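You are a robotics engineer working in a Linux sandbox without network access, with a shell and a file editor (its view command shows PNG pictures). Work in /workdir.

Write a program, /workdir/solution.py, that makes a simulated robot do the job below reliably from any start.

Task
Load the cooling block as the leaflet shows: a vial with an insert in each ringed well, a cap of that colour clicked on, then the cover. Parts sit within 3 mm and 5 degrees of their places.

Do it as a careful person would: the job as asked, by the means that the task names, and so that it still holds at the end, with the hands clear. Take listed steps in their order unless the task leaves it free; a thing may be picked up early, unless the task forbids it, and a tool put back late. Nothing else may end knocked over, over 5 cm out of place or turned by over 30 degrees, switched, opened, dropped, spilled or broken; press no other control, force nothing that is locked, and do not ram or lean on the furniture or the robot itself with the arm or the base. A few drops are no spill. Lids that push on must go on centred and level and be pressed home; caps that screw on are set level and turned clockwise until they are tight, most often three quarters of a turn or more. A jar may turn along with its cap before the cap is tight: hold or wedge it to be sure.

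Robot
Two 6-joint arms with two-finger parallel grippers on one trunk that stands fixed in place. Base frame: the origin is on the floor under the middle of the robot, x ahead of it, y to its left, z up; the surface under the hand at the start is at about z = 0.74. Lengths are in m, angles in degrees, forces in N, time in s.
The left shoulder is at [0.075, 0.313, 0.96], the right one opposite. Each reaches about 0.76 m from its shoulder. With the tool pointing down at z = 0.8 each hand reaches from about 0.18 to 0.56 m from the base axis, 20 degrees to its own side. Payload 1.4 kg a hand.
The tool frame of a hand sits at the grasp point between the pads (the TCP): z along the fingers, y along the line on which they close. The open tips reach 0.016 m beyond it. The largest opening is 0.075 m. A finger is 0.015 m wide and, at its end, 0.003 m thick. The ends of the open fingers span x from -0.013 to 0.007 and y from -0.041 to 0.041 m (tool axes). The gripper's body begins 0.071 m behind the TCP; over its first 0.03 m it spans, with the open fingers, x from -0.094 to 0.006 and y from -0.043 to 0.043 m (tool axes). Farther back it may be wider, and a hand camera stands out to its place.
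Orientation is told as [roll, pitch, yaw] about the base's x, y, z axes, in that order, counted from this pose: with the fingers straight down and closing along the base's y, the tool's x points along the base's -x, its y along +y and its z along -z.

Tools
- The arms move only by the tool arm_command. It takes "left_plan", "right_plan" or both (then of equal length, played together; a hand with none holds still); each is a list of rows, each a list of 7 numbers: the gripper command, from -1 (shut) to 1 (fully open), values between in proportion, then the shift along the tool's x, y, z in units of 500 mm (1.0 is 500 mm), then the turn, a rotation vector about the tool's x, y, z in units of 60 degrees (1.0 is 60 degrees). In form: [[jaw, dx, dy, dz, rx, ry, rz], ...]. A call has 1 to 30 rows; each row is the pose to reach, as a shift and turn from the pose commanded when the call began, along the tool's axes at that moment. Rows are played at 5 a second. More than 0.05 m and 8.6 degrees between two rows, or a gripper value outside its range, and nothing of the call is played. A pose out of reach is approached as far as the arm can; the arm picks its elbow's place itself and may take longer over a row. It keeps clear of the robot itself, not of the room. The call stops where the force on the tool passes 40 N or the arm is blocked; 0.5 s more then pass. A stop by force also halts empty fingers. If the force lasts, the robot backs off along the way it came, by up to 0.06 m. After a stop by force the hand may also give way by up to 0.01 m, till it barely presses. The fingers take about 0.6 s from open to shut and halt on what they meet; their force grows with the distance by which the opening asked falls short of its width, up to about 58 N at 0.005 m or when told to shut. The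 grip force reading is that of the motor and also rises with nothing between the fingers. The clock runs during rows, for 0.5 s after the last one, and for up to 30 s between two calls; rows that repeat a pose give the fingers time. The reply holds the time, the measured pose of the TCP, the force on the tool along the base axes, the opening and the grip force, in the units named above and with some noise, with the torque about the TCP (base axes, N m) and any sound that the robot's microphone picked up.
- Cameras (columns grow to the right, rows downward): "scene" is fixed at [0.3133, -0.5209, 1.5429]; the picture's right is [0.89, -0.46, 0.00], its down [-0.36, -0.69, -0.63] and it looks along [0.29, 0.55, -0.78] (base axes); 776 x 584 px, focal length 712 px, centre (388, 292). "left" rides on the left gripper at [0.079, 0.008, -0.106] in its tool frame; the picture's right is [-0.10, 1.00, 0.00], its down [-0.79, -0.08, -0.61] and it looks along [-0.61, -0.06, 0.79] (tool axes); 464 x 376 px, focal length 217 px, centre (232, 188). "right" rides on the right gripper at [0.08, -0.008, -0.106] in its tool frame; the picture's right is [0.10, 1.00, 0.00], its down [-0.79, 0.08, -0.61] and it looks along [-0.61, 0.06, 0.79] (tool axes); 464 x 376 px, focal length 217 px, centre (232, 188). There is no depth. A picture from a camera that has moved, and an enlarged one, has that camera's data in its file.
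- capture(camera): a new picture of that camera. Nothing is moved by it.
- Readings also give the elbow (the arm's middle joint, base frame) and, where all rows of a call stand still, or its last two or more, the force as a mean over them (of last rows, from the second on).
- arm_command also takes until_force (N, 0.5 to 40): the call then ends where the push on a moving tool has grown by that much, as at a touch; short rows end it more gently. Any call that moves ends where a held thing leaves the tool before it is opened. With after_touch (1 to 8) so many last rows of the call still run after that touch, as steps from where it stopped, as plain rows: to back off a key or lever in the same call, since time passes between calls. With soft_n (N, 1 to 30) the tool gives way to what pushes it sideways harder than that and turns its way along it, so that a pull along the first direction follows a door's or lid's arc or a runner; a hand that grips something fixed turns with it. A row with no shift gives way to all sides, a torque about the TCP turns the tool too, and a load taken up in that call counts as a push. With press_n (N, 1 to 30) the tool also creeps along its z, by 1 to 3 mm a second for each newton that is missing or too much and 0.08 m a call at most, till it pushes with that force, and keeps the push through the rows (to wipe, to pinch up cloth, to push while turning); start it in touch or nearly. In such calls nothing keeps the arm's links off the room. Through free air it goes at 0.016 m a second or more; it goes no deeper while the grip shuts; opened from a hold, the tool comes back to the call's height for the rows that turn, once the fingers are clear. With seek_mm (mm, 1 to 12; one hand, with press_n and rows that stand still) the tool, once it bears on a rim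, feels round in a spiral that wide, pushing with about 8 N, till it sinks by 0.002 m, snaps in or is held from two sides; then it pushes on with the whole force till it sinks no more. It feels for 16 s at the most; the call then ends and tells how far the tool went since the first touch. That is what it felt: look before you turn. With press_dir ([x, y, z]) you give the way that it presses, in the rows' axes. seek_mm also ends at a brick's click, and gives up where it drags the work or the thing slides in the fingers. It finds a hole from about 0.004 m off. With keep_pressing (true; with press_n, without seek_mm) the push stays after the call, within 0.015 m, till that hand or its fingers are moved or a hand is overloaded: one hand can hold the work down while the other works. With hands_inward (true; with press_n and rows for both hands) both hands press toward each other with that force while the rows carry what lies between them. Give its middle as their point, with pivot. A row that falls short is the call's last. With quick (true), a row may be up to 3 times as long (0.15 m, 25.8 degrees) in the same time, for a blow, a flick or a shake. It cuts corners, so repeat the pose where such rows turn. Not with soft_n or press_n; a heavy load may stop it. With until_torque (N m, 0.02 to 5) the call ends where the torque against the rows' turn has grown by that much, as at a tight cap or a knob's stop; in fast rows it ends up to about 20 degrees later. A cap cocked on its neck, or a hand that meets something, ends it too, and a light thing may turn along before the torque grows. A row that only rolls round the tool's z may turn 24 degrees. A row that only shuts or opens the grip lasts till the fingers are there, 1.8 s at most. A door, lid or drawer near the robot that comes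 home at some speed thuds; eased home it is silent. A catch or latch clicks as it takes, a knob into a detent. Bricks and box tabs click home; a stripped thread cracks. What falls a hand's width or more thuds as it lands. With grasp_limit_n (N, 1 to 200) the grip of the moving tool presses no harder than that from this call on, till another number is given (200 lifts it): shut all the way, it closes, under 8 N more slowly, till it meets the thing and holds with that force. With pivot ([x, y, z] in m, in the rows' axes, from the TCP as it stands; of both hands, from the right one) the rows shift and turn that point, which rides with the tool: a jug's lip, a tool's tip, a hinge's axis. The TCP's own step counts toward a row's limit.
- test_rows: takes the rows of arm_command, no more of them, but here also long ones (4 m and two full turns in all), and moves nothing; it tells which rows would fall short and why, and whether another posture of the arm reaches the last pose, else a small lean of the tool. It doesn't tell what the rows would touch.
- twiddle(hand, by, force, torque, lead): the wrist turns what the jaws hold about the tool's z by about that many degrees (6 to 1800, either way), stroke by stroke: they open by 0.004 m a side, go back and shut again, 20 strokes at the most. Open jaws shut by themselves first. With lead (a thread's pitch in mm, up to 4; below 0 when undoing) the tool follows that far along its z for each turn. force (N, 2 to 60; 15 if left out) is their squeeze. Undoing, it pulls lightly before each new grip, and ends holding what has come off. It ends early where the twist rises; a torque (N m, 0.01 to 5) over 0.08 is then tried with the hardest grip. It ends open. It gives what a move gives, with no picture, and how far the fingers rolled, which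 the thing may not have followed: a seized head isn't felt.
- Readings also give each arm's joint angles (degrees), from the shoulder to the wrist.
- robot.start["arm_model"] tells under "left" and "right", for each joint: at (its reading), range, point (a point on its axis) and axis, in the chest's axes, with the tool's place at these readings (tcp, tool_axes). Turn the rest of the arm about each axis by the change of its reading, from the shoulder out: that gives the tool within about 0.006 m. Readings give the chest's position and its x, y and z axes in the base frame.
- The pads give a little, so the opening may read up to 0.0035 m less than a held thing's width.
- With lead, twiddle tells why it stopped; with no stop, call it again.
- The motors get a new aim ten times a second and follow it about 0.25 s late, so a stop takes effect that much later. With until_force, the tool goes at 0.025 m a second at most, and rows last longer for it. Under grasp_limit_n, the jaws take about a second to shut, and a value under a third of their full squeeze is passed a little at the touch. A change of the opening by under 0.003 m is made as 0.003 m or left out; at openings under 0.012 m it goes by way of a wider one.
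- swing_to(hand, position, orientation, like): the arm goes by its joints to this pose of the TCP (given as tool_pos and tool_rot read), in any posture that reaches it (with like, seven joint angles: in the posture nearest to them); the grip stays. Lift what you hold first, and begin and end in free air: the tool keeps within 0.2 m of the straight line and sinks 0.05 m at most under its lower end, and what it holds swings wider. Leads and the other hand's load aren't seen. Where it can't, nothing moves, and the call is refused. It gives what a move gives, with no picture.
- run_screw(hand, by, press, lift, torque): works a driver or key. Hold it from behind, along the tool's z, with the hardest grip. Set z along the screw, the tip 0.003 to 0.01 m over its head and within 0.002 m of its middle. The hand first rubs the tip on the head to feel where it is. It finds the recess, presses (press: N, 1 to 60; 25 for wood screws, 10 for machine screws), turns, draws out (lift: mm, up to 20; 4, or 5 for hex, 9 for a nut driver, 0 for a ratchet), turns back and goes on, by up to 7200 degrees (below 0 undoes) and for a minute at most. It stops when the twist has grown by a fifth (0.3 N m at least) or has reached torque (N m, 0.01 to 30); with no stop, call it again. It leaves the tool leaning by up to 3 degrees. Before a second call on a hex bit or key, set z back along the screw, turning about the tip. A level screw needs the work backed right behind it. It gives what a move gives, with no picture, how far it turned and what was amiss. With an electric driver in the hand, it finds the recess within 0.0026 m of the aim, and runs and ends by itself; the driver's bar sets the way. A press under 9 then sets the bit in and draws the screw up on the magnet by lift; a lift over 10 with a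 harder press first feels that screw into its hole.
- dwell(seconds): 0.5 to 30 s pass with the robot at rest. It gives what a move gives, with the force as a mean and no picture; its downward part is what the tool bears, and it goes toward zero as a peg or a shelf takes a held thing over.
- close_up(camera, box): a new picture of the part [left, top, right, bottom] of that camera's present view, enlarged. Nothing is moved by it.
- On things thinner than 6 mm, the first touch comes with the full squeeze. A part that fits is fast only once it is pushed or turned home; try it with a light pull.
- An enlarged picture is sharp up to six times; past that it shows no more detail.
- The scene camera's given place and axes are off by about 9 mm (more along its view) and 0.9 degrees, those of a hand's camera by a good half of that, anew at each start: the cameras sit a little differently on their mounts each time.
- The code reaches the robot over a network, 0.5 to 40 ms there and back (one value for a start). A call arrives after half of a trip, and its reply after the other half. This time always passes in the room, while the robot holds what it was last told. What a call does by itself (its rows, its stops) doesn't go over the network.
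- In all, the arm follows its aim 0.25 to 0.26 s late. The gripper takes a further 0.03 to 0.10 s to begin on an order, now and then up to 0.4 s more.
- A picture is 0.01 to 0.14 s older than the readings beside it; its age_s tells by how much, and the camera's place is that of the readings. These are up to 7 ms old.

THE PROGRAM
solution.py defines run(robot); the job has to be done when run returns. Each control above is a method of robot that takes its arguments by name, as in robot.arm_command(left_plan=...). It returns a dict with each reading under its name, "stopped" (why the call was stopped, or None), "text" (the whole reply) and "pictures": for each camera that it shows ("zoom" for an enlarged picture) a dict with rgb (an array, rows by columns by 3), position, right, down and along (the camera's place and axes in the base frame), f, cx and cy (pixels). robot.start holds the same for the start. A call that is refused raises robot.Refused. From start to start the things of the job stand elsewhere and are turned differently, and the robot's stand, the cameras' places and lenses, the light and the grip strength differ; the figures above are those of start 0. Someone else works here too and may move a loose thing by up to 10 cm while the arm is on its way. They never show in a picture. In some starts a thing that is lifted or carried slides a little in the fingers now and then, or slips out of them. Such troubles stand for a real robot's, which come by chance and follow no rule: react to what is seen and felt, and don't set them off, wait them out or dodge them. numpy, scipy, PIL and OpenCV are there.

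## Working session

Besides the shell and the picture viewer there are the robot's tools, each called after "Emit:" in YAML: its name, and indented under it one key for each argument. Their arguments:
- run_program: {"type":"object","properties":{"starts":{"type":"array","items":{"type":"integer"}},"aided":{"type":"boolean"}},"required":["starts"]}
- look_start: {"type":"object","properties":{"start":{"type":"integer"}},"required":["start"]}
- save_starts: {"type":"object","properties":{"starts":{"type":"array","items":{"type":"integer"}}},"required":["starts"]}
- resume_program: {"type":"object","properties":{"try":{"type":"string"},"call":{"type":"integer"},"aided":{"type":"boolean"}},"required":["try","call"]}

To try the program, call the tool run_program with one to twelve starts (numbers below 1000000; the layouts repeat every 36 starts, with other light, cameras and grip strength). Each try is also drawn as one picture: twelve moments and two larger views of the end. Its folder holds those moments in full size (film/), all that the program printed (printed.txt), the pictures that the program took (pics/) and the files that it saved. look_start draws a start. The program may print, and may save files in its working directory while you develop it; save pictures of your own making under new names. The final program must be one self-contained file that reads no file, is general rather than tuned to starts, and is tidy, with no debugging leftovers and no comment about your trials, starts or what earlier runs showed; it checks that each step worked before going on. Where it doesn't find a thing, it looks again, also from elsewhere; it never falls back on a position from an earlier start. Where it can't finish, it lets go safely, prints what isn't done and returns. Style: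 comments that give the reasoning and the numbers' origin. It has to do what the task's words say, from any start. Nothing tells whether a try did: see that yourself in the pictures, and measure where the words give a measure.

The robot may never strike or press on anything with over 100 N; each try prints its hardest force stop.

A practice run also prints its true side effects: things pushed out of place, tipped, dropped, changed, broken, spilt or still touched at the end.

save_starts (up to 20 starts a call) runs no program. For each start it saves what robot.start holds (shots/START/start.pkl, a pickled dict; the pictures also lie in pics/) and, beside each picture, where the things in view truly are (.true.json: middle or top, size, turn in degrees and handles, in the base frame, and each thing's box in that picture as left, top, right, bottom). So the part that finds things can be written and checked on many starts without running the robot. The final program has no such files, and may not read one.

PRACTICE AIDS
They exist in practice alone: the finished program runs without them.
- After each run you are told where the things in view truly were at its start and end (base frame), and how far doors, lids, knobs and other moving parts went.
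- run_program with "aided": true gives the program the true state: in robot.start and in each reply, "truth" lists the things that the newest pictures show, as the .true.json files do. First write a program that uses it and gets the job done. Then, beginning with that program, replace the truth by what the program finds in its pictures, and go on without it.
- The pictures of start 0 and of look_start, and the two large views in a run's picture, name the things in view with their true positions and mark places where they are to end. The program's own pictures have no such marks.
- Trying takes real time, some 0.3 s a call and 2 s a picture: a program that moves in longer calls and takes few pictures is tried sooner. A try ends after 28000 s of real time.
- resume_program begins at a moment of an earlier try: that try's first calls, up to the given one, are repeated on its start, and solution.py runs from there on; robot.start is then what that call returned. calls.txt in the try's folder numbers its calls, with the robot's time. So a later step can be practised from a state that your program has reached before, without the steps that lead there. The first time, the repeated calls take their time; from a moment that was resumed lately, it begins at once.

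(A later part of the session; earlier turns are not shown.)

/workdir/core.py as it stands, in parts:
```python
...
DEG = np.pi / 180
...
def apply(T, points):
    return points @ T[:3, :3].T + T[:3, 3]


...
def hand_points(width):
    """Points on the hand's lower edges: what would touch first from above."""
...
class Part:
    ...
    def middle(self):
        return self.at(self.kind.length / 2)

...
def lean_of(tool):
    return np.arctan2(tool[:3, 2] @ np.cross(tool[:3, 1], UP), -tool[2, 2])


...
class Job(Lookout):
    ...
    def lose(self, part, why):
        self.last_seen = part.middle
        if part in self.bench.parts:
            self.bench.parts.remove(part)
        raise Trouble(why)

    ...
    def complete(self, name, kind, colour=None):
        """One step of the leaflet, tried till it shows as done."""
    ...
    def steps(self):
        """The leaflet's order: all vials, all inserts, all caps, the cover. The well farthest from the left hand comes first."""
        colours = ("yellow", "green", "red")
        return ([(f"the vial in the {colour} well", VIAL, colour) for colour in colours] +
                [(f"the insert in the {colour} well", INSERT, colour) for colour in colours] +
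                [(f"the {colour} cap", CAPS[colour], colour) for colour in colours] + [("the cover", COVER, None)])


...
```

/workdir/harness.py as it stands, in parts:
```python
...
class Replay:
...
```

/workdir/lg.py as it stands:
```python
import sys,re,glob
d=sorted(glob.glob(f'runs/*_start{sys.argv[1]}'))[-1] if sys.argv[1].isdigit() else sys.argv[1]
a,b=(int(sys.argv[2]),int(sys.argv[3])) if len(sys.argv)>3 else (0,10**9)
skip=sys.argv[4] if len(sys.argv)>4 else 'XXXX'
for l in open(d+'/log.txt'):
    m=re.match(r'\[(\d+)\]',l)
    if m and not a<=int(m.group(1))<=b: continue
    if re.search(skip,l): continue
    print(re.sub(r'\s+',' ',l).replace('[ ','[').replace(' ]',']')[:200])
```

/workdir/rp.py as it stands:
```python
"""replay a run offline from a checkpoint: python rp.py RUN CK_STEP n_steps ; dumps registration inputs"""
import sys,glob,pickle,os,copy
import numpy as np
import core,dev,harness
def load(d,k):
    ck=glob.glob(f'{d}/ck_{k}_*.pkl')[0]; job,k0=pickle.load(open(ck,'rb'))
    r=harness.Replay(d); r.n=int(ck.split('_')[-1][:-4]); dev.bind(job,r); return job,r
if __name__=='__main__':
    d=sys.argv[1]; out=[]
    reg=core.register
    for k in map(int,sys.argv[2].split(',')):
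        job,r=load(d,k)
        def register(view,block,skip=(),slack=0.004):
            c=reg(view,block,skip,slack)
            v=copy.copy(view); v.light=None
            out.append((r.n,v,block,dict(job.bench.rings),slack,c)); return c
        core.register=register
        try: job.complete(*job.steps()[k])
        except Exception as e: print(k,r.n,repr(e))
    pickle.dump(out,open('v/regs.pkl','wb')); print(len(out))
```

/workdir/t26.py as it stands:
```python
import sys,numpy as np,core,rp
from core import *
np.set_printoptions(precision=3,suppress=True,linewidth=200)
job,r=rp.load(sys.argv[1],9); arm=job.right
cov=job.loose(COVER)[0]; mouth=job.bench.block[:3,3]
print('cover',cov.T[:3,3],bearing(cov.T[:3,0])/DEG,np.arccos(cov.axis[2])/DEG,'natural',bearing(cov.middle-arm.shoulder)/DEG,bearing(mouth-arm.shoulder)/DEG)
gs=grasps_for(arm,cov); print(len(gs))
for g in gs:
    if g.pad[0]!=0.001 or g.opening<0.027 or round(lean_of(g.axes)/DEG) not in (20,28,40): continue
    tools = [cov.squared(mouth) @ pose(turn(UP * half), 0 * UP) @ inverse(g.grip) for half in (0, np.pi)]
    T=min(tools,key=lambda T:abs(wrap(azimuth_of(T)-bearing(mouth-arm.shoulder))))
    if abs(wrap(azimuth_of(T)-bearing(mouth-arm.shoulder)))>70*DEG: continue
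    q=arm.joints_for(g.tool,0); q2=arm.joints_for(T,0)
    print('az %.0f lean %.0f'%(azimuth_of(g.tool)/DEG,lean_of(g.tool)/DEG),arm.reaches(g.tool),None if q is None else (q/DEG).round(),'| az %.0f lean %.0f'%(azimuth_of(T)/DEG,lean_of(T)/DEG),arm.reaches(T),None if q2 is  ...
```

View /workdir/v/m.png

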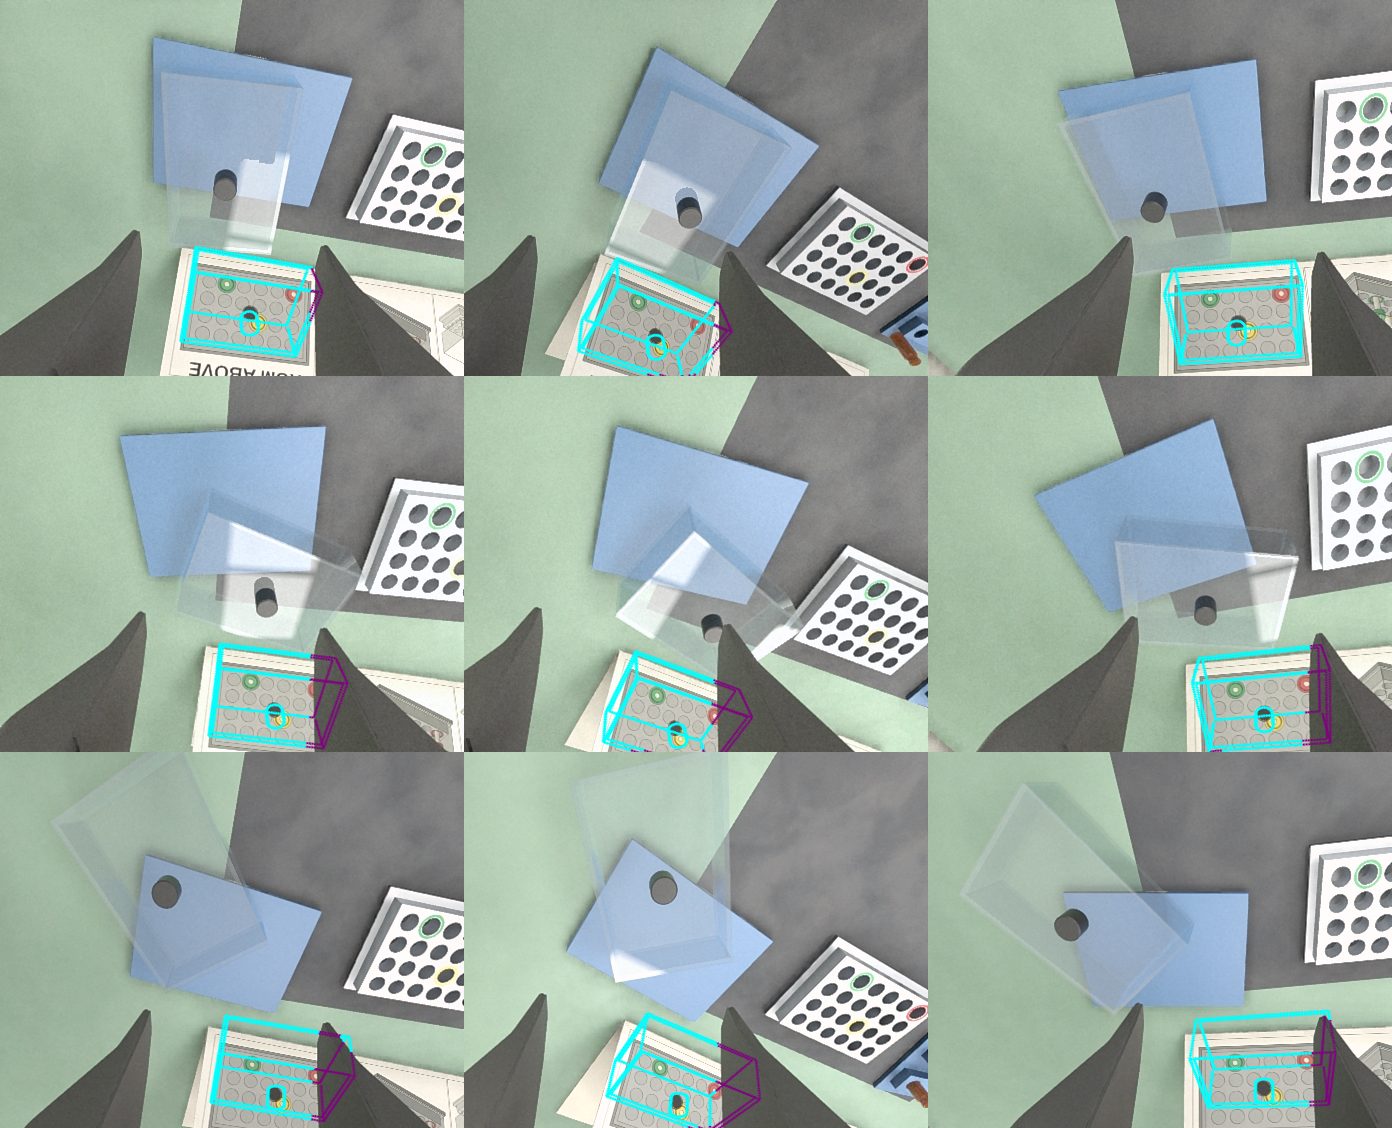

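```bash
cd /workdir && python t26.py runs/024_start173; python lg.py 173 310 400 | cut -c1-170; python lg.py 173 400 2000 'look|==|at grasp|\] cover|set down|down |grip' | cut -c1-170 | head -30
```

```text
cover [ 0.542 -0.078  0.744] 13.433167696350845 4.994815536345004 natural 25.071987928702157 39.19544788896578
504
az -75 lean 20 False None | az 1 lean 15 False None False
az -75 lean 28 False None | az 1 lean 23 False None False
az -75 lean 40 False None | az 1 lean 35 False None False
az -65 lean 20 False None | az 11 lean 15 False None False
az -65 lean 28 False None | az 11 lean 23 False None False
az -65 lean 40 False None | az 11 lean 35 False None False
az -55 lean 20 False None | az 21 lean 16 False None False
az -55 lean 28 False None | az 21 lean 24 False None False
az -55 lean 40 False None | az 21 lean 36 False None False
az -45 lean 20 False None | az 31 lean 16 False None False
az -45 lean 28 False None | az 31 lean 24 False None False
az -45 lean 40 False None | az 31 lean 36 False None False
az -35 lean 20 False None | az 41 lean 17 False None False
az -35 lean 28 False None | az 41 lean 25 False None False
az -35 lean 40 False [ 32.  69.  37.  66. 129.  61.] | az 41 lean 37 False None False
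az -25 lean 20 False None | az 51 lean 18 False None False
az -25 lean 28 False None | az 51 lean 26 False None False
az -25 lean 40 True [ 32.  60.  54.  50. 126.  48.] | az 51 lean 38 False None False
az -15 lean 20 False None | az 61 lean 18 False None False
az -15 lean 28 False [ 29.  68.  37.  63. 113.  38.] | az 61 lean 26 False None False
az -15 lean 40 True [ 31.  55.  66.  38. 121.  36.] | az 61 lean 38 False None False
az -5 lean 20 False None | az 71 lean 19 False None False
az -5 lean 28 True [ 28.  63.  47.  54. 109.  28.] | az 71 lean 27 False None False
az -5 lean 40 True [ 30.  51.  74.  29. 116.  25.] | az 71 lean 39 False None False
az 5 lean 20 False None | az 81 lean 20 False None False
az 5 lean 28 True [ 28.  59.  54.  48. 105.  17.] | az 81 lean 28 False None False
az 5 lean 40 True [ 29.  49.  80.  22. 110.  15.] | az 81 lean 40 False None False
az 15 lean 20 False [27. 73. 25. 69. 99.  8.] | az -269 lean 21 False None False
az 15 lean 28 True [ 27.  57.  59.  43. 100.   7.] | az -269 lean 29 False None False
az 15 lean 40 True [ 28.  47.  83.  17. 102.   6.] | az -269 lean 41 False None False
az 25 lean 20 False [26. 69. 33. 63. 95. -2.] | az -259 lean 22 False None False
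az 25 lean 28 True [26. 55. 62. 41. 95. -2.] | az -259 lean 30 False None False
az 25 lean 40 True [26. 46. 86. 15. 95. -3.] | az -259 lean 42 False None False
az 75 lean 20 False None | az -29 lean 25 False None False
az 75 lean 28 True [ 21.  63.  46.  58.  69. -52.] | az -29 lean 33 False None False
az 75 lean 40 True [ 18.  55.  66.  40.  59. -52.] | az -29 lean 45 False None False
az 85 lean 20 False None | az -19 lean 25 False None False
az 85 lean 28 False [ 21.  71.  29.  72.  66. -63.] | az -19 lean 33 False None False
az 85 lean 40 True [ 17.  62.  52.  54.  54. -64.] | az -19 lean 45 False None False
az -265 lean 20 False None | az -9 lean 25 False None False
az -265 lean 28 False None | az -9 lean 33 False None False
az -265 lean 40 False None | az -9 lean 45 False None False
az -255 lean 20 False None | az 1 lean 25 False None False
az -255 lean 28 False None | az 1 lean 33 False None False
az -255 lean 40 False None | az 1 lean 45 False None False
az -245 lean 20 False None | az 11 lean 25 False None False
az -245 lean 28 False None | az 11 lean 33 False None False
az -245 lean 40 False None | az 11 lean 45 False [ 42.  67.  41.  38. 112.  22.] False
az -235 lean 20 False None | az 21 lean 24 False None False
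az -235 lean 28 False None | az 21 lean 32 False None False
az -235 lean 40 False None | az 21 lean 44 True [ 41.  63.  48.  32. 104.  13.] True
[310] placed [0.94 0.98] [105 104] [0.31 -0.61 0.18 5.43 7.73 0.] 
[310] #### step 9 the cover 283 
[310] == pick cover az 25.2 lean 28.0 0.0276 [1. 0. 13.] gap 91.3 cost 0 
[315] look cover False 0.734 [478] [1.22 -1.89 -0.52 -1.45 3.41 -11.41] 
[317] look cover False 0.802 [500] [-0.01 1.3 0.02 -0.47 -0.92 0.23] 
[319] at grasp [0.86 -0.43 0.69 -1.23 -7.41 1.63] 
[320] grip 17.3 
[321] set down [331.4 -36.72 810.6] az -258.2 lean 29.8 [0. -0. 1.] 
[326] down [0.14 -0.13 -0.19 -2.74 -1.07 -0.15] 
[338] cover [0.33 -0.03 0.74] (array([330.39, -31.35, 739.43]), 89.93235020344692, 1.39) 
[338] == pick cover az 44.9 lean 28.0 0.0276 [1. 0. 13.] gap 140.1 cost 0 
[340] look cover False 0.845 [542] [-0.55 0.68 1.09 2.01 20. -5.85] 
[342] look cover False 0.787 [558] [-0.27 0.34 -0.19 -1.57 1.13 0.38] 
[346] at grasp [0.12 -0.79 0.53 3.23 -0.58 -0.79] 
[347] grip 17.3 
[348] set down [326.74 -33.46 813.55] az 45.0 lean 27.8 [-0. -0. 1.] 
[353] down [1.51 0.81 0.41 1.6 -1.15 5.91] 
[364] cover [0.33 -0.03 0.74] (array([333.26, -30.31, 739.38]), 90.45764483524587, 2.09) 
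[364] == pick cover az 24.7 lean 28.0 0.0276 [1. 0. 13.] gap 146.8 cost 0.333 
[366] look cover False 0.754 [544] [-1.8 0.71 1.1 -6.04 34.66 -3.38] 
[368] look cover False 0.822 [551] [-1.01 0.96 0.13 0.65 1.72 1.24] 
[373] at grasp [-0.47 -0.46 -0.61 -2.36 -1.72 0.35] 
[374] grip 17.3 
[375] set down [325.74 -32.18 815.16] az 24.1 lean 27.9 [-0. -0. 1.] 
[380] down [1.2 1.23 0.36 6.94 -6.02 2.12] 
[391] cover [0.33 -0.03 0.74] (array([338.08, -30.94, 744.68]), 89.96483224963796, 6.71) 
[391] == pick cover az 64.1 lean 28.0 0.0276 [1. 0. 13.] gap 135.5 cost 0.333 
[393] look cover False 0.818 [539] [-5.57 1.85 -3.66 -2.24 115.18 -9.21] 
[395] look cover False 0.83 [540] [0.79 -0.33 -0.78 -1.26 -6.26 -1.61] 
[397] at grasp [0.56 -0.25 0.03 2.58 -3.96 2.02] 
[398] grip 17.3 
[399] set down [327.62 -35.26 813.06] az 64.7 lean 27.6 [-0. -0. 1.] 
Traceback (most recent call last): 
 File "/workdir/dev.py", line 43, in run 
 dump(job,r,k); job.log('#### step',k,step[0],round(time.time()-t0)); job.complete(*step) 
 ~~~~~~~~~~~~^^^^^^^ 
 File "/workdir/core.py", line 2090, in complete 
 raise Trouble(f"{ATTEMPTS} attempts failed") 
core.Trouble: 8 attempts failed 
[454] TROUBLE the cover it couldn't be taken the right way up 
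[464] placed [0. 0.13] [106 106] [1.32 -0.16 2.02 -5.22 -2.55 -0.] 
[561] TROUBLE the cover the jaws didn't close on it 
[568] placed [0.01 0.22] [106 106] [-0.73 -1.45 1.19 1.48 -4.38 -0.] 
[714] TROUBLE the cover it couldn't be taken the right way up 
[720] placed [0.05 0.12] [106 106] [-0.43 1.02 1.61 -4.99 -0.37 0.] 
[864] TROUBLE the cover it couldn't be taken the right way up 
[869] no registration right 
[870] placed [0.01 0.08] [106 106] [0.65 -0.2 0.27 0.54 -4.7 -0.] 
[1018] TROUBLE the cover it couldn't be taken the right way up 
[1023] no registration right 
[1024] placed [0.01 0.18] [106 98] [0.59 -0.67 -1.06 -1.92 1.9 -0.] 
[1169] TROUBLE the cover it couldn't be taken the right way up 
[1175] placed [0.04 0.1] [106 106] [0.48 -1.15 0.38 -0.95 -1.33 -0.] 
[1243] TROUBLE the cover the right arm was stopped: stopped in row 10 (right hand): the held thing left the tool; the commanded pose is now the measured one 
[1250] placed [0.01 0.04] [106 106] [1.43 -1.63 0.38 0.79 0.41 0.] 
[1401] TROUBLE the cover it couldn't be taken the right way up 
Traceback (most recent call last): 
 File "/workdir/dev.py", line 43, in run 
 dump(job,r,k); job.log('#### step',k,step[0],round(time.time()-t0)); job.complete(*step) 
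 ~~~~~~~~~~~~^^^^^^^ 
 File "/workdir/core.py", line 2090, in complete 
 raise Trouble(f"{ATTEMPTS} attempts failed") 
core.Trouble: 8 attempts failed 
```

```bash
cd /workdir && python lg.py 127 85 330 'board|vial \[|empty|placed|reversed' | sed 's/(.insert.*//' | cut -c1-190
```

```text
[87] held [0.9 0.97] [83 87] [-0.1 -0. 0.29 1.19 8.4 -0.87] 
[87] error [1.06 1.12 0.82] turn [0.4 0.51 0.] [3.1 -3.9 -0.5] 
[90] held [0.92 0.95] [85 87] [0.01 0.05 0.03 -4.01 -5.46 2.93] 
[90] error [7.34 -1.42 0.18] turn [-0.68 -1.63 0.] [6.8 -4.6 1.] 
[93] held [0.87 0.91] [86 88] [0.2 -0.04 -0.33 3.9 4.07 -2.84] 
[93] error [0.79 0.82 0.48] turn [-0.11 0.36 -0.] [-1.1 1. -0.9] 
[97] held [0.82 0.91] [67 45] [0.14 0.04 0.26 -0.32 -1.74 0.23] 
[97] error [0.23 0.21 -8.1] turn [0.23 -0.4 0.] [-5.9 4.5 0.1] 
[97] in after 4 
[98] down [-1.31 -1.54 -17.53] [0. -0.6 -1.8] 
[102] #### step 1 the vial in the green well 101 
[102] == pick vial az -12.1 lean 32.0 0.0247 [1. 0. 13.] gap 13.6 cost 0.333 
[105] look vial True 0.918 [110] [0.34 0.2 -0.25 -3.21 3.85 -0.] 
[107] look vial True 0.949 [117] [0.18 -0.12 -0.18 -3.2 3.71 -0.] 
[109] at grasp [-0.49 0.72 -0.64 0.84 5.47 -0.46] 
[110] grip 13.5 
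[112] way in: az -35.3 lean 32.4 
[115] held [0.77 0.94] [87 89] [0.74 0.6 -0.8 -33.96 -3.37 21.09] 
[115] error [-0.94 1.55 44.53] turn [2.05 -1.61 0.] [1.6 -1.1 0.3] 
[118] held [0.82 0.9] [84 88] [-0.43 -0.41 -0.8 32.32 3.95 -20.43] 
[118] error [0.23 0.21 -0.75] turn [-1.33 1.34 -0.] [0.4 -0.6 0.7] 
[122] held [0.84 0.89] [86 89] [0.51 0.11 0.9 -4.09 -6.85 2.58] 
[122] error [5.9 -2.08 0.25] turn [-0.95 -1.42 0.] [0.5 0.7 1.9] 
[125] held [0.85 0.78] [88 89] [0.11 -0.03 -0.15 -1.31 5.17 0.81] 
[125] error [-1.41 -2.09 0.8] turn [0.36 0.35 0.] [-2.9 3.7 -0.3] 
[128] held [0.79 0.92] [81 84] [-1.94 0.15 -1.35 -14.57 -10.42 9.16] 
[128] error [1.6 1.82 6.26] turn [0.48 -1. 0.] [-8.5 7. -1.3] 
[131] held [0.84 0.8] [93 90] [1.76 0. 1.44 -2.71 4.74 1.61] 
[131] error [1.44 0.24 4.39] turn [0.24 -0.14 0.] [-1.2 1.4 -0.1] 
[134] held [0.72 0.68] [88 87] [-0.38 0.09 -0.97 4.39 11.44 -2.86] 
[134] error [0.58 -0.21 -1.04] turn [-0.02 0.54 -0.] [6.2 -3.8 3.] 
[138] held [0.6 0.55] [70 53] [0.28 0.12 1.22 -16.55 -29.14 10.59] 
[138] TROUBLE the vial in the green well it isn't upright in the hand 
[140] TROUBLE the vial in the green well as it is held it can't be put in 
[141] set down [326.85 64.54 779.86] az -41.5 lean 32.7 [0.04 -0.02 -1.] 
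[146] down [4.18 -5.63 -1.5 -25.98 -16.11 4.62] 
[158] survey [0.33 0.06 0.74] False [('vial', -0, [0.569, 0.055, 0.747]), ('vial', 1, [0.336, 0.057, 0.761]), 
[158] == pick vial az -41.4 lean 32.0 0.0247 [1. 0. 13.] gap 63.8 cost 0.333 
[160] look vial False 0.934 [167] [1.52 -1.82 0.54 12.12 12.98 0.] 
[162] look vial False 0.966 [175] [0.07 0.1 -0.23 7.46 11.42 0.] 
[165] at grasp [0.32 0.01 0.14 -3.95 0.95 3.95] 
[166] grip 13.8 
[168] way in: az -35.3 lean 33.5 
[171] held [0.82 0.92] [80 87] [-0.04 0.08 -1.83 -10.85 -30.94 7.01] 
[171] error [-1.35 3.03 46.93] turn [0.12 -1.44 0.] [-1.9 2.3 0.] 
[174] held [0.85 0.89] [88 88] [-0.04 -0.01 0.13 6.18 -11.72 -3.73] 
[174] error [2.51 0.49 2.69] turn [-0.68 -0.67 0.] [-0.7 0.4 1.] 
[177] held [0.83 0.93] [89 87] [0.05 -0.07 0.19 5.85 3.75 -3.54] 
[177] error [3.03 2.28 1.64] turn [-0. 0.11 -0.] [6.2 -5.8 0.1] 
[180] held [0.81 0.94] [89 87] [-0.03 -0.01 -0.16 0.73 -0.7 -0.44] 
[180] error [1.36 0.3 2.16] turn [-0.15 -0.05 -0.] [1.7 -1.7 0.] 
[183] held [0.76 0.85] [59 55] [0.39 0.02 0.6 -0.35 1.07 0.21] 
[183] error [0.06 -0.49 -4.38] turn [-0.15 -0.21 0.] [-0.2 0.3 1.] 
[183] in after 4 
[184] down [0.28 1.21 -16.46] [-0.4 0.4 0.4] 
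[188] #### step 2 the vial in the red well 189 
[188] == pick vial az -81.2 lean 28.0 0.0318 [1. 0. 13.] gap 5.2 cost 4.2 
[191] look vial False 0.926 [148] [4.92 -5.45 -7.45 -125.85 20.86 -16.03] 
[193] look vial True 0.879 [116] [-0.13 4.53 0.15 0. 0. -16.95] 
[195] at grasp [0.4 0.44 0.09 -1.9 2.37 4.08] 
[196] grip 13.5 
[197] set down [328.97 60.42 756.92] az -126.8 lean 20.5 [-0.59 -0.8 0.] 
[202] down [-0.19 -0.44 1.95 -5.03 2.71 -3.89] 
[214] survey [0.33 0.06 0.74] False [('vial', 0, [0.328, 0.056, 0.745]), 
[214] == pick vial az 55.2 lean -42.0 0.0247 [-4. 0. 14.] gap 5.0 cost 8.5 
[216] look vial False 0.64 [164] [-0.31 4.74 -2.69 -0. -0. -51.61] 
[218] look vial False 0.602 [166] [-0.18 -0.36 1.1 0. -0. -2.84] 
[219] TROUBLE the vial in the red well the fingers met something on the way down 
[236] survey [0.33 0.06 0.74] False [('vial', -0, [0.328, 0.056, 0.746]), 
[236] == pick vial az -128.6 lean -42.0 0.0247 [-4. 0. 14.] gap 6.8 cost 8.3 
[238] look vial False 0.909 [164] [0.8 -1.47 2.7 0. -0. 4.17] 
[240] look vial False 0.97 [166] [0.24 -0.36 2.3 0. 0. 4.47] 
[241] TROUBLE the vial in the red well the fingers met something on the way down 
[245] TROUBLE the vial in the red well the left arm was stopped: stopped (right hand): the force on the tool passed its limit at 40 N (the readings are from after the stop); the commanded po
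[262] survey [0.33 0.05 0.74] False [('vial', 0, [0.329, 0.056, 0.745]), 
[262] == pick vial az 56.1 lean -42.0 0.0247 [-4. 0. 14.] gap 6.2 cost 10.5 
[264] look vial False 0.634 [164] [-0.98 4.53 -3.52 0. 0. -66.86] 
[266] look vial False 0.602 [166] [-0.66 -0.72 1.41 0. -0. -4.01] 
[267] TROUBLE the vial in the red well the fingers met something on the way down 
[284] survey [0.33 0.06 0.74] False [('vial', -0, [0.329, 0.056, 0.745]), 
[284] == pick vial az -128.8 lean -42.0 0.0247 [-4. 0. 14.] gap 5.2 cost 10.3 
[286] look vial False 0.884 [164] [0.1 -1.11 2.9 0. 0. 8.02] 
[288] look vial False 0.988 [166] [0.02 -0.24 2.53 -0. 0. 3.81] 
[292] TROUBLE the vial in the red well the fingers met something on the way down 
[308] survey [0.33 0.05 0.74] False [('vial', -0, [0.328, 0.056, 0.745]), 
[308] == pick vial az -111.6 lean -42.0 0.0318 [-4. 0. 14.] gap 5.7 cost 11.3 
[309] TROUBLE the vial in the red well the left arm was stopped: row 12 (row 12: the arm would meet the other arm; short by 0.005 m and 3.0 degrees) 
[315] == pick vial az -129.6 lean -42.0 0.0247 [-4. 0. 14.] gap 5.7 cost 12.3 
[317] TROUBLE the vial in the red well the left arm was stopped: row 15 (row 15: the arm would meet the other arm; short by 0.006 m and 3.0 degrees) 
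[323] == pick vial az -111.6 lean -42.0 0.0318 [-4. 0. 14.] gap 5.7 cost 13.3 
[325] TROUBLE the vial in the red well the left arm was stopped: row 16 (row 16: the arm would meet the other arm; short by 0.014 m and 7.0 degrees) 
Traceback (most recent call last): 
 File "/workdir/dev.py", line 43, in run 
 dump(job,r,k); job.log('#### step',k,step[0],round(time.time()-t0)); job.complete(*step) 
 ~~~~~~~~~~~~^^^^^^^ 
 File "/workdir/core.py", line 2090, in complete 
 raise Trouble(f"{ATTEMPTS} attempts failed") 
core.Trouble: 8 attempts failed 
```

```bash
cd /workdir && python lg.py 149 120 215 'board|vial \[|empty|placed|reversed' | sed 's/(.insert.*//' | cut -c1-170 | head -50; cat > t28.py <<'E'
import sys,harness,numpy as np
r=harness.Replay(sys.argv[1]); side=sys.argv[2]
for i in range(int(sys.argv[3]),int(sys.argv[4])+1):
    n,kw,x=r.log[i-1]
    if isinstance(x,tuple): print(i,n,x,kw); continue
    if side+'_tool_pos' in x: print(i,n,len(kw.get(side+'_plan',[])),x[side+'_tool_pos'],x[side+'_tool_rot'],'F',x[side+'_contact_force'],'T',x[side+'_ft_torque'],x[side+'_joint angles'],'other',x[('right' if side=='left' else 'left')+'_contact_force'])
E
python t28.py runs/024_start127 left 214 221;python t28.py runs/024_start127 left 237 246
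```

```text
[122] look vial True 0.896 [164] [-1.15 0.18 -2. 7.49 0.43 2.2] 
[124] look vial True 0.928 [166] [-0. -0.04 -1.15 -0. 0. -3.63] 
[125] TROUBLE the vial in the red well the fingers met something on the way down 
[142] survey [0.51 0.27 0.74] True [('vial', 0, [0.51, 0.266, 0.747]), 
[142] == pick vial az -265.6 lean -35.0 0.0247 [-4. 0. 14.] gap 13.2 cost 9.9 
[144] look vial True 0.921 [164] [0.77 0.32 0.25 -0. 0. -13.9] 
[146] look vial True 0.902 [164] [-0.39 -2.34 -0.96 0. -0. -7.81] 
[151] at grasp [-0.48 -1.32 0.12 -0.59 4.13 -3.22] 
[152] grip 14.2 
[154] way in: az -28.0 lean 52.5 
[158] held [0.97 0.7] [70 84] [-0.29 0.26 -2.26 -0.88 22.84 1.16] 
[158] error [-2.39 2.33 54.36] turn [0.74 1.4 0.] [-0.3 1.1 1.] 
[161] held [0.88 0.83] [76 109] [0.19 0.02 -0.02 -2.57 11.71 3.52] 
[161] error [-1.97 0.13 1.8] turn [0.75 0.91 0.] [-0.7 -0.1 1.2] 
[164] held [0.71 0.68] [76 114] [0.21 0.01 0.06 -2.03 5.49 2.83] 
[164] error [0.68 -0.54 -1.02] turn [0.11 -0.37 -0.] [-2.4 1.5 1.9] 
[168] held [0.55 0.76] [62 74] [-0.18 0.01 0.02 1.64 -3.6 -2.3] 
[168] error [-0.35 0.13 -5.62] turn [-0.05 -0.2 -0.] [0.4 -0.3 0.8] 
[168] in after 3 
[169] down [0.21 0.81 -3.89] [-0.4 0.2 -0.7] 
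[173] #### step 3 the insert in the yellow well 166 
[173] == pick insert az -22.0 lean 28.0 0.0179 [1. 0. 13.] gap 18.7 cost 0 
[176] look insert True 0.979 [97] [-0.75 0.47 0.23 -2.35 -10.08 -0.] 
[178] look insert True 0.969 [97] [-0.07 0.02 0.12 -3.07 -4.45 0.] 
[181] at grasp [-0.19 -0.02 0.62 1.22 -1.12 -0.97] 
[182] grip 6.8 
[184] way in: az -29.3 lean 27.4 
[187] held [0.98 0.86] [98 98] [-1.11 -0.28 2.29 7.27 12.54 -3.82] 
[187] error [0.05 -0.32 16.71] turn [0.13 0.96 0.] [-2.2 1.9 -0.3] 
[190] held [0.9 0.92] [84 96] [-0.01 0.02 -0.06 0.8 3.29 -0.42] 
[190] error [0.48 -0.43 4.01] turn [0.12 0.2 0.] [0.3 0. 0.5] 
[193] held [0.88 0.9] [57 59] [-0.04 -0.04 -0. 5.13 -1.47 -2.76] 
[193] error [-0.72 0.44 -7.17] turn [-0.21 0.12 -0.] [-0.7 -0.5 0.3] 
[193] in after 2 
[194] down [-1.02 -0.64 -29.24] [-0.5 1. 0.8] 
[198] insert shows 223.0 
[198] #### step 4 the insert in the green well 193 
[198] == pick insert az -11.2 lean 28.0 0.0179 [1. 0. 13.] gap 25.1 cost 0 
[201] look insert True 0.938 [96] [-0.52 0.66 0.44 4.77 -11.58 0.] 
[203] look insert True 0.893 [103] [-0.51 0.13 0.77 -0.97 -5.55 -0.] 
[205] at grasp [-0.14 0.85 0.6 -1.38 2.82 0.09] 
[206] grip 6.5 
[208] way in: az -35.4 lean 27.5 
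[211] held [0.9 0.94] [97 94] [0.01 0.4 1.59 -5.29 29.49 2.85] 
[211] error [1.34 0.9 17.68] turn [1.37 1.18 0.] [0.6 -0.2 0.1] 
[214] held [0.94 0.9] [82 89] [0.08 0.05 -0.02 -3.55 0.12 1.98] 
[214] error [-0.35 0.25 3.85] turn [0.39 -0.02 0.] [0. 0.6 -0.1] 
215 arm_command 26 [0.3309, 0.0672, 0.8497] [4.1, 42.5, 59.3] F [0.4, -1.1, 0.2] T [0.01, -0.02, 0.01] [17.9, 40.1, 0.0, 99.8, 56.6, 50.1, 69.6] other [1.0, 0.2, 0.3]
217 arm_command 15 [0.333, 0.0696, 0.7731] [3.6, 42.7, 55.9] F [-0.9, -0.6, 0.0] T [-0.02, 0.03, -0.03] [17.8, 53.2, 0.0, 97.0, 48.6, 50.8, 65.5] other [-0.3, -1.3, -0.5]
219 arm_command 6 [0.333, 0.0697, 0.7658] [4.2, 42.8, 56.4] F [-2.0, -0.3, 5.4] T [0.41, -0.18, -0.03] [17.7, 54.6, 0.0, 96.5, 48.2, 50.8, 65.5] other [0.0, -0.7, -0.6]
220 arm_command 3 [0.3337, 0.0693, 0.7657] [3.8, 42.9, 56.2] F [-1.4, -0.5, 4.0] T [0.41, -0.22, -0.02] [17.7, 54.6, 0.0, 96.5, 48.0, 50.7, 65.6] other [0.8, -0.5, -0.1]
221 arm_command 14 [0.3331, 0.0695, 0.8476] [4.1, 42.9, 56.2] F [-0.6, 0.9, -1.0] T [0.0, -0.05, -0.01] [17.7, 42.8, 0.0, 95.9, 60.5, 50.7, 65.4] other [1.0, -1.2, -0.7]
237 arm_command 19 [0.3148, 0.0491, 0.8506] [0.0, 42.8, -127.4] F [0.0, 0.5, 0.0] T [0.01, -0.04, 0.02] [65.5, 47.5, 0.0, 86.7, 69.4, 126.8, -53.8] other [0.0, 0.0, -0.1]
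239 arm_command 14 [0.3156, 0.0474, 0.7794] [0.0, 42.9, -126.8] F [-0.3, 0.8, 1.7] T [-0.02, 0.04, 0.03] [65.5, 57.6, 0.0, 86.3, 60.1, 126.7, -53.3] other [0.1, -0.1, 0.3]
241 arm_command 6 [0.3164, 0.0466, 0.7713] [-0.5, 43.1, -127.0] F [-1.4, 1.1, 3.6] T [-0.34, 0.21, -0.15] [65.4, 59.3, 0.0, 85.2, 59.9, 126.6, -53.2] other [0.0, 0.1, 0.8]
242 arm_command 3 [0.3156, 0.0468, 0.7721] [-0.8, 43.2, -127.4] F [1.0, 0.2, 0.4] T [-0.01, 0.02, -0.01] [65.5, 59.2, 0.0, 85.2, 60.2, 126.6, -53.3] other [-0.6, -0.3, -0.3]
243 arm_command 14 [0.3167, 0.0475, 0.8556] [-1.0, 43.3, -127.5] F [-0.6, 0.1, -0.8] T [-0.02, -0.04, 0.0] [65.3, 48.3, 0.0, 84.3, 72.1, 126.7, -53.5] other [-0.3, 0.4, 0.3]
245 swing_to 0 [0.3879, 0.0363, 0.8468] [16.1, 12.0, -83.9] F [0.7, 0.2, 0.2] T [-0.05, 0.0, 0.02] [49.9, 46.1, 0.0, 74.9, 59.6, 110.0, -35.6] other [0.4, 0.3, 0.0]
246 arm_command 3 [0.3864, 0.0378, 0.8458] [15.8, 12.4, -84.3] F [-0.2, -0.8, 0.5] T [-0.02, 0.0, 0.0] [49.9, 46.1, 0.0, 75.3, 59.6, 110.0, -35.9] other [0.6, -1.1, -0.2]
```

```bash
cd /workdir && cp solution.py solution_dev.py && cat > solution.py <<'E'
import numpy as np
def run(robot):
    s=robot.start; print(s['left_tool_pos'],s['right_tool_pos'],s['right_tool_rot'])
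    r=robot.capture(camera='scene'); p=r['pictures']['scene']
    R=np.c_[p['right'],p['down'],p['along']]; c=(np.array(s['left_tool_pos'])+[-0.02,-0.03,0.02]-p['position'])@R; u,v=c[:2]/c[2]*p['f']+[p['cx'],p['cy']]
    robot.close_up(camera='scene',box=[int(u-100),int(v-75),int(u+100),int(v+75)])
    robot.capture(camera='right'); robot.capture(camera='left')
E
python t28.py runs/024_start127 right 240 241;python t28.py runs/024_start149 left 121 126; python lg.py 109 150 160; python t28.py runs/023_start109 left 151 159
```

```text
241 arm_command 0 [0.3877, -0.1744, 0.8483] [2.3, -33.6, 32.5] F [0.0, 0.1, 0.8] T [-0.01, -0.04, -0.02] [17.6, 7.6, 0.0, 132.1, 8.1, 79.6, -12.6] other [-1.4, 1.1, 3.6]
121 arm_command 4 [0.5084, 0.278, 0.8538] [-0.9, 44.4, 92.7] F [4.2, 1.9, -0.4] T [0.0, 0.07, -0.09] [-16.0, 55.5, 0.0, 70.5, 65.5, 46.8, 72.5] other [1.5, 0.7, -0.6]
123 arm_command 15 [0.5082, 0.2798, 0.782] [-1.0, 44.0, 92.6] F [-1.5, -1.0, 0.8] T [0.01, 0.05, -0.01] [-16.1, 63.8, 0.0, 71.8, 55.8, 47.2, 72.4] other [0.4, 1.0, -0.5]
125 arm_command 7 [0.5113, 0.279, 0.7702] [-2.6, 44.0, 91.4] F [-2.7, -0.8, 2.7] T [0.3, 0.01, 0.04] [-15.9, 65.4, 0.0, 71.6, 53.4, 46.9, 72.4] other [0.3, 0.3, -0.2]
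126 arm_command 3 [0.5113, 0.2791, 0.7702] [-2.6, 44.0, 91.4] F [-2.5, -0.8, 3.7] T [0.25, 0.0, 0.04] [-16.0, 65.4, 0.0, 71.6, 53.4, 46.9, 72.4] other [0.0, 0.1, 1.1]
[150] survey [0.33 0.11 0.74] False [('vial', -0, [0.331, 0.11, 0.746]), ('insert', 1, [0.495, 0.15, 0.769]), ('insert', 1, [0.497, 0.24, 0.768]), ('insert', 1, [0.496, 0.195, 0.769]), ('red cap', 1, 
[150] == pick vial az -119.4 lean -42.0 0.0247 [-4. 0. 14.] gap 8.1 cost 8.2 
[152] look vial False 0.988 [166] [-1.07 -0.17 0.93 0. -0. -11.48] 
[152] reversed -100 
[154] look vial False 0.958 [166] [0.12 -0.1 -0.08 0. 0. 5.01] 
[154] reversed -94 
[158] at grasp [-1.32 3.84 -4.09 8.69 4.82 7.46] 
[159] grip 12.9 
151 arm_command 18 [0.3221, 0.1012, 0.8518] [1.3, 43.8, -117.5] F [0.0, 0.3, 0.3] T [-0.02, 0.03, 0.02] [59.7, 43.9, 0.0, 94.2, 67.8, 126.7, -49.6] other [-1.7, -0.1, -0.4]
153 arm_command 14 [0.3216, 0.0993, 0.7814] [1.5, 43.3, -118.1] F [-1.2, 1.3, 0.2] T [0.03, -0.01, -0.01] [60.0, 53.2, 0.0, 95.7, 56.1, 126.6, -50.3] other [-0.6, -0.1, -0.1]
155 arm_command 4 [0.3221, 0.1005, 0.7807] [1.5, 43.4, -117.8] F [1.0, -1.3, -1.3] T [-0.04, 0.0, -0.01] [59.8, 53.4, 0.0, 95.6, 56.1, 126.6, -50.2] other [-0.7, 0.3, 0.1]
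156 arm_command 6 [0.3237, 0.0968, 0.7699] [2.3, 43.2, -117.5] F [-1.0, 2.0, 3.5] T [-0.24, 0.19, -0.02] [60.0, 55.3, 0.0, 94.7, 54.6, 126.8, -50.1] other [-0.5, 0.0, -0.8]
157 arm_command 5 [0.3244, 0.0972, 0.7692] [2.3, 43.1, -117.5] F [-0.3, -1.5, 2.5] T [-0.2, 0.22, 0.07] [59.8, 55.2, 0.0, 95.0, 54.2, 126.7, -50.4] other [-1.1, 0.5, -0.4]
158 arm_command 5 [0.3233, 0.0966, 0.7692] [2.3, 43.1, -117.7] F [2.1, -1.3, 4.8] T [-0.33, 0.46, 0.19] [60.1, 55.2, 0.0, 95.0, 54.2, 126.8, -50.4] other [-1.1, -0.1, 0.0]
159 arm_command 6 [0.3225, 0.0973, 0.7693] [2.0, 43.3, -117.9] F [0.8, -0.3, 6.1] T [-0.44, 0.39, 0.13] [60.2, 55.3, 0.0, 95.1, 54.5, 126.8, -50.2] other [-1.6, -0.2, -0.5]
```

Emit:
resume_program:
  try: "runs/024_start127"
  call: 241

```text
start 127: the program ran to its end; ended at 312 s after 4 calls; force stops 0; side effects: none; picture: runs/025_start127/film.png
truly, at the start (base frame, m): amber vial middle [0.576, 0.185, 0.77], turned -90.0 degrees; vial insert middle [0.532, 0.185, 0.768], turned -90.0 degrees; amber vial middle [0.576, 0.14, 0.77], turned -90.0 degrees; vial insert middle [0.532, 0.14, 0.768], turned -90.0 degrees; amber vial middle [0.563, 0.049, 0.747], turned -8.0 degrees; vial insert middle [0.532, 0.095, 0.768], turned -90.0 degrees; clear block cover middle [0.535, -0.324, 0.781], turned -87.0 degrees; red snap cap middle [0.492, 0.095, 0.752], turned -90.0 degrees; yellow snap cap middle [0.502, 0.189, 0.752], turned 127.0 degrees; green snap cap middle [0.502, 0.155, 0.752], turned -173.0 degrees; cover board middle [0.482, -0.28, 0.744], turned -86.0 degrees; vial cooling block middle [0.54, -0.06, 0.753], turned -90.0 degrees; vial board middle [0.54, 0.14, 0.752], turned -90.0 degrees
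truly, at the end (base frame, m): amber vial middle [0.51, -0.09, 0.77], turned -110.0 degrees; vial insert middle [0.532, 0.185, 0.768], turned -90.0 degrees; amber vial middle [0.55, -0.05, 0.77], turned -103.0 degrees; vial insert middle [0.532, 0.14, 0.768], turned -90.0 degrees; amber vial middle [0.32, 0.054, 0.747], turned -37.0 degrees; vial insert middle [0.532, 0.095, 0.768], turned -90.0 degrees; clear block cover middle [0.535, -0.324, 0.781], turned -87.0 degrees; red snap cap middle [0.492, 0.095, 0.752], turned -90.0 degrees; yellow snap cap middle [0.502, 0.189, 0.752], turned 127.0 degrees; green snap cap middle [0.502, 0.155, 0.752], turned -173.0 degrees; cover board middle [0.482, -0.28, 0.744], turned -86.0 degrees; vial cooling block middle [0.54, -0.06, 0.753], turned -90.0 degrees; vial board middle [0.54, 0.14, 0.752], turned -90.0 degrees; vial set leaflet middle [0.777, -0.126, 0.873], turned -98.0 degrees
[0.3161, 0.0467, 0.7714] [0.3878, -0.1744, 0.8483] [2.3, -33.6, 32.5]
```

```bash
cd /workdir && cp solution_dev.py solution.py; ls runs/025_start127/pics; python - <<'E'
import cv2,glob,numpy as np
fs=sorted(glob.glob('runs/025_start127/pics/*.png'))[-3:]
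ims=[cv2.imread(f) for f in fs]; ims=[cv2.resize(i,None,fx=560/i.shape[0],fy=560/i.shape[0]) for i in ims]
ims[1]=ims[1][::-1,::-1]
cv2.imwrite('v/m.png',np.hstack(ims[:2]))
E
```

```text
277_scene.json
277_scene.png
278_zoom.json
278_zoom.png
279_right.json
279_right.png
280_left.json
280_left.png
```

```bash
cd /workdir && python - <<'E'
import cv2,glob,numpy as np
fs=sorted(glob.glob('runs/025_start127/pics/*.png'))
ims=[cv2.imread(f) for f in fs]; ims=[cv2.resize(i,(690,540)) for i in ims]
ims[2]=ims[2][::-1,::-1];ims[3]=ims[3][::-1,::-1]
cv2.imwrite('v/m.png',np.vstack([np.hstack(ims[:2]),np.hstack(ims[2:])]))
E
```

```text
(no output)
```

View /workdir/v/m.png

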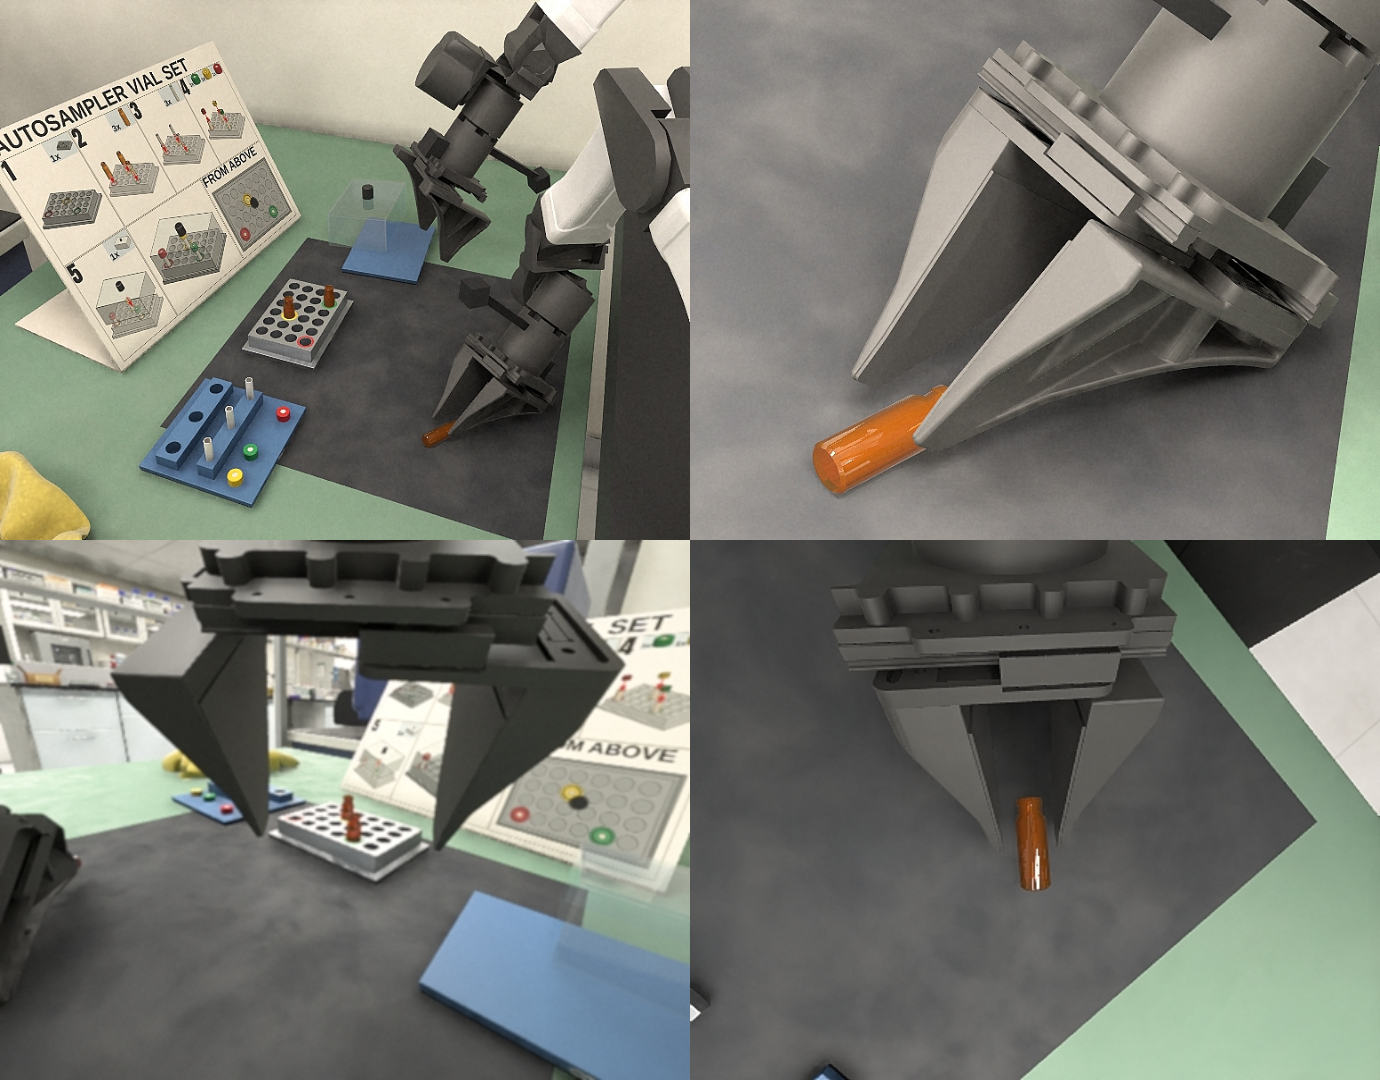

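```bash
cd /workdir && cat > t29.py <<'E'
import sys,numpy as np,core,rp
from core import *
np.set_printoptions(precision=4,suppress=True,linewidth=200)
class Done(Exception): pass
for d,k in (('runs/024_start149',2),('runs/024_start127',2)):
    job,r=rp.load(d,k); lose=job.lose
    def f(part,why):
        T=job.left.tool; print(d,r.n,why,'lean',lean_of(T)/DEG,'tcp over part bottom',(T[2,3]-part.middle[2]+.00735)*1000,'n',T[2,:3],'tips',(apply(T,hand_points(.025))[:,2].min()-part.middle[2]+.00735)*1000); lose(part,why)
    job.lose=f
    try: job.complete(*job.steps()[k])
    except Exception as e: print(repr(e)[:80])
E
python t29.py | grep -v '^the'; cat > t30.py <<'E'
import json,numpy as np,cv2,core
from core import *
import rp
j=json.load(open('runs/025_start127/pics/278_zoom.json')); print(j)
E
python t30.py
```

```text
runs/024_start149 125 the fingers met something on the way down lean -41.84015346772651 tcp over part bottom 27.301145091796407 n [ 0.6669 -0.0213 -0.7448] tips 10.497257121297153
runs/024_start127 219 the fingers met something on the way down lean -42.281662515091064 tcp over part bottom 28.062761441394443 n [ 0.6728  0.0046 -0.7398] tips 11.543821805171582
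runs/024_start127 241 the fingers met something on the way down lean -42.07462352848603 tcp over part bottom 25.460839619671415 n [ 0.6701 -0.0056 -0.7423] tips 8.914952764136817
runs/024_start127 267 the fingers met something on the way down lean -41.93395289898738 tcp over part bottom 27.961667879095184 n [ 0.6683 -0.0068 -0.7439] tips 11.387724614117554
runs/024_start127 292 the fingers met something on the way down lean -41.892159695679894 tcp over part bottom 25.720665752090454 n [ 0.6677  0.0007 -0.7444] tips 9.240392300348375
Trouble('8 attempts failed')
{'position': [0.2468, 0.5619, 1.3055], 'right': [-0.9344, -0.3563, 0.0], 'down': [-0.2007, 0.5263, -0.8262], 'along': [0.2944, -0.772, -0.5633], 'f': 2879.6, 'cx': -197.9, 'cy': -212.4, 'age_s': 0.034}
```

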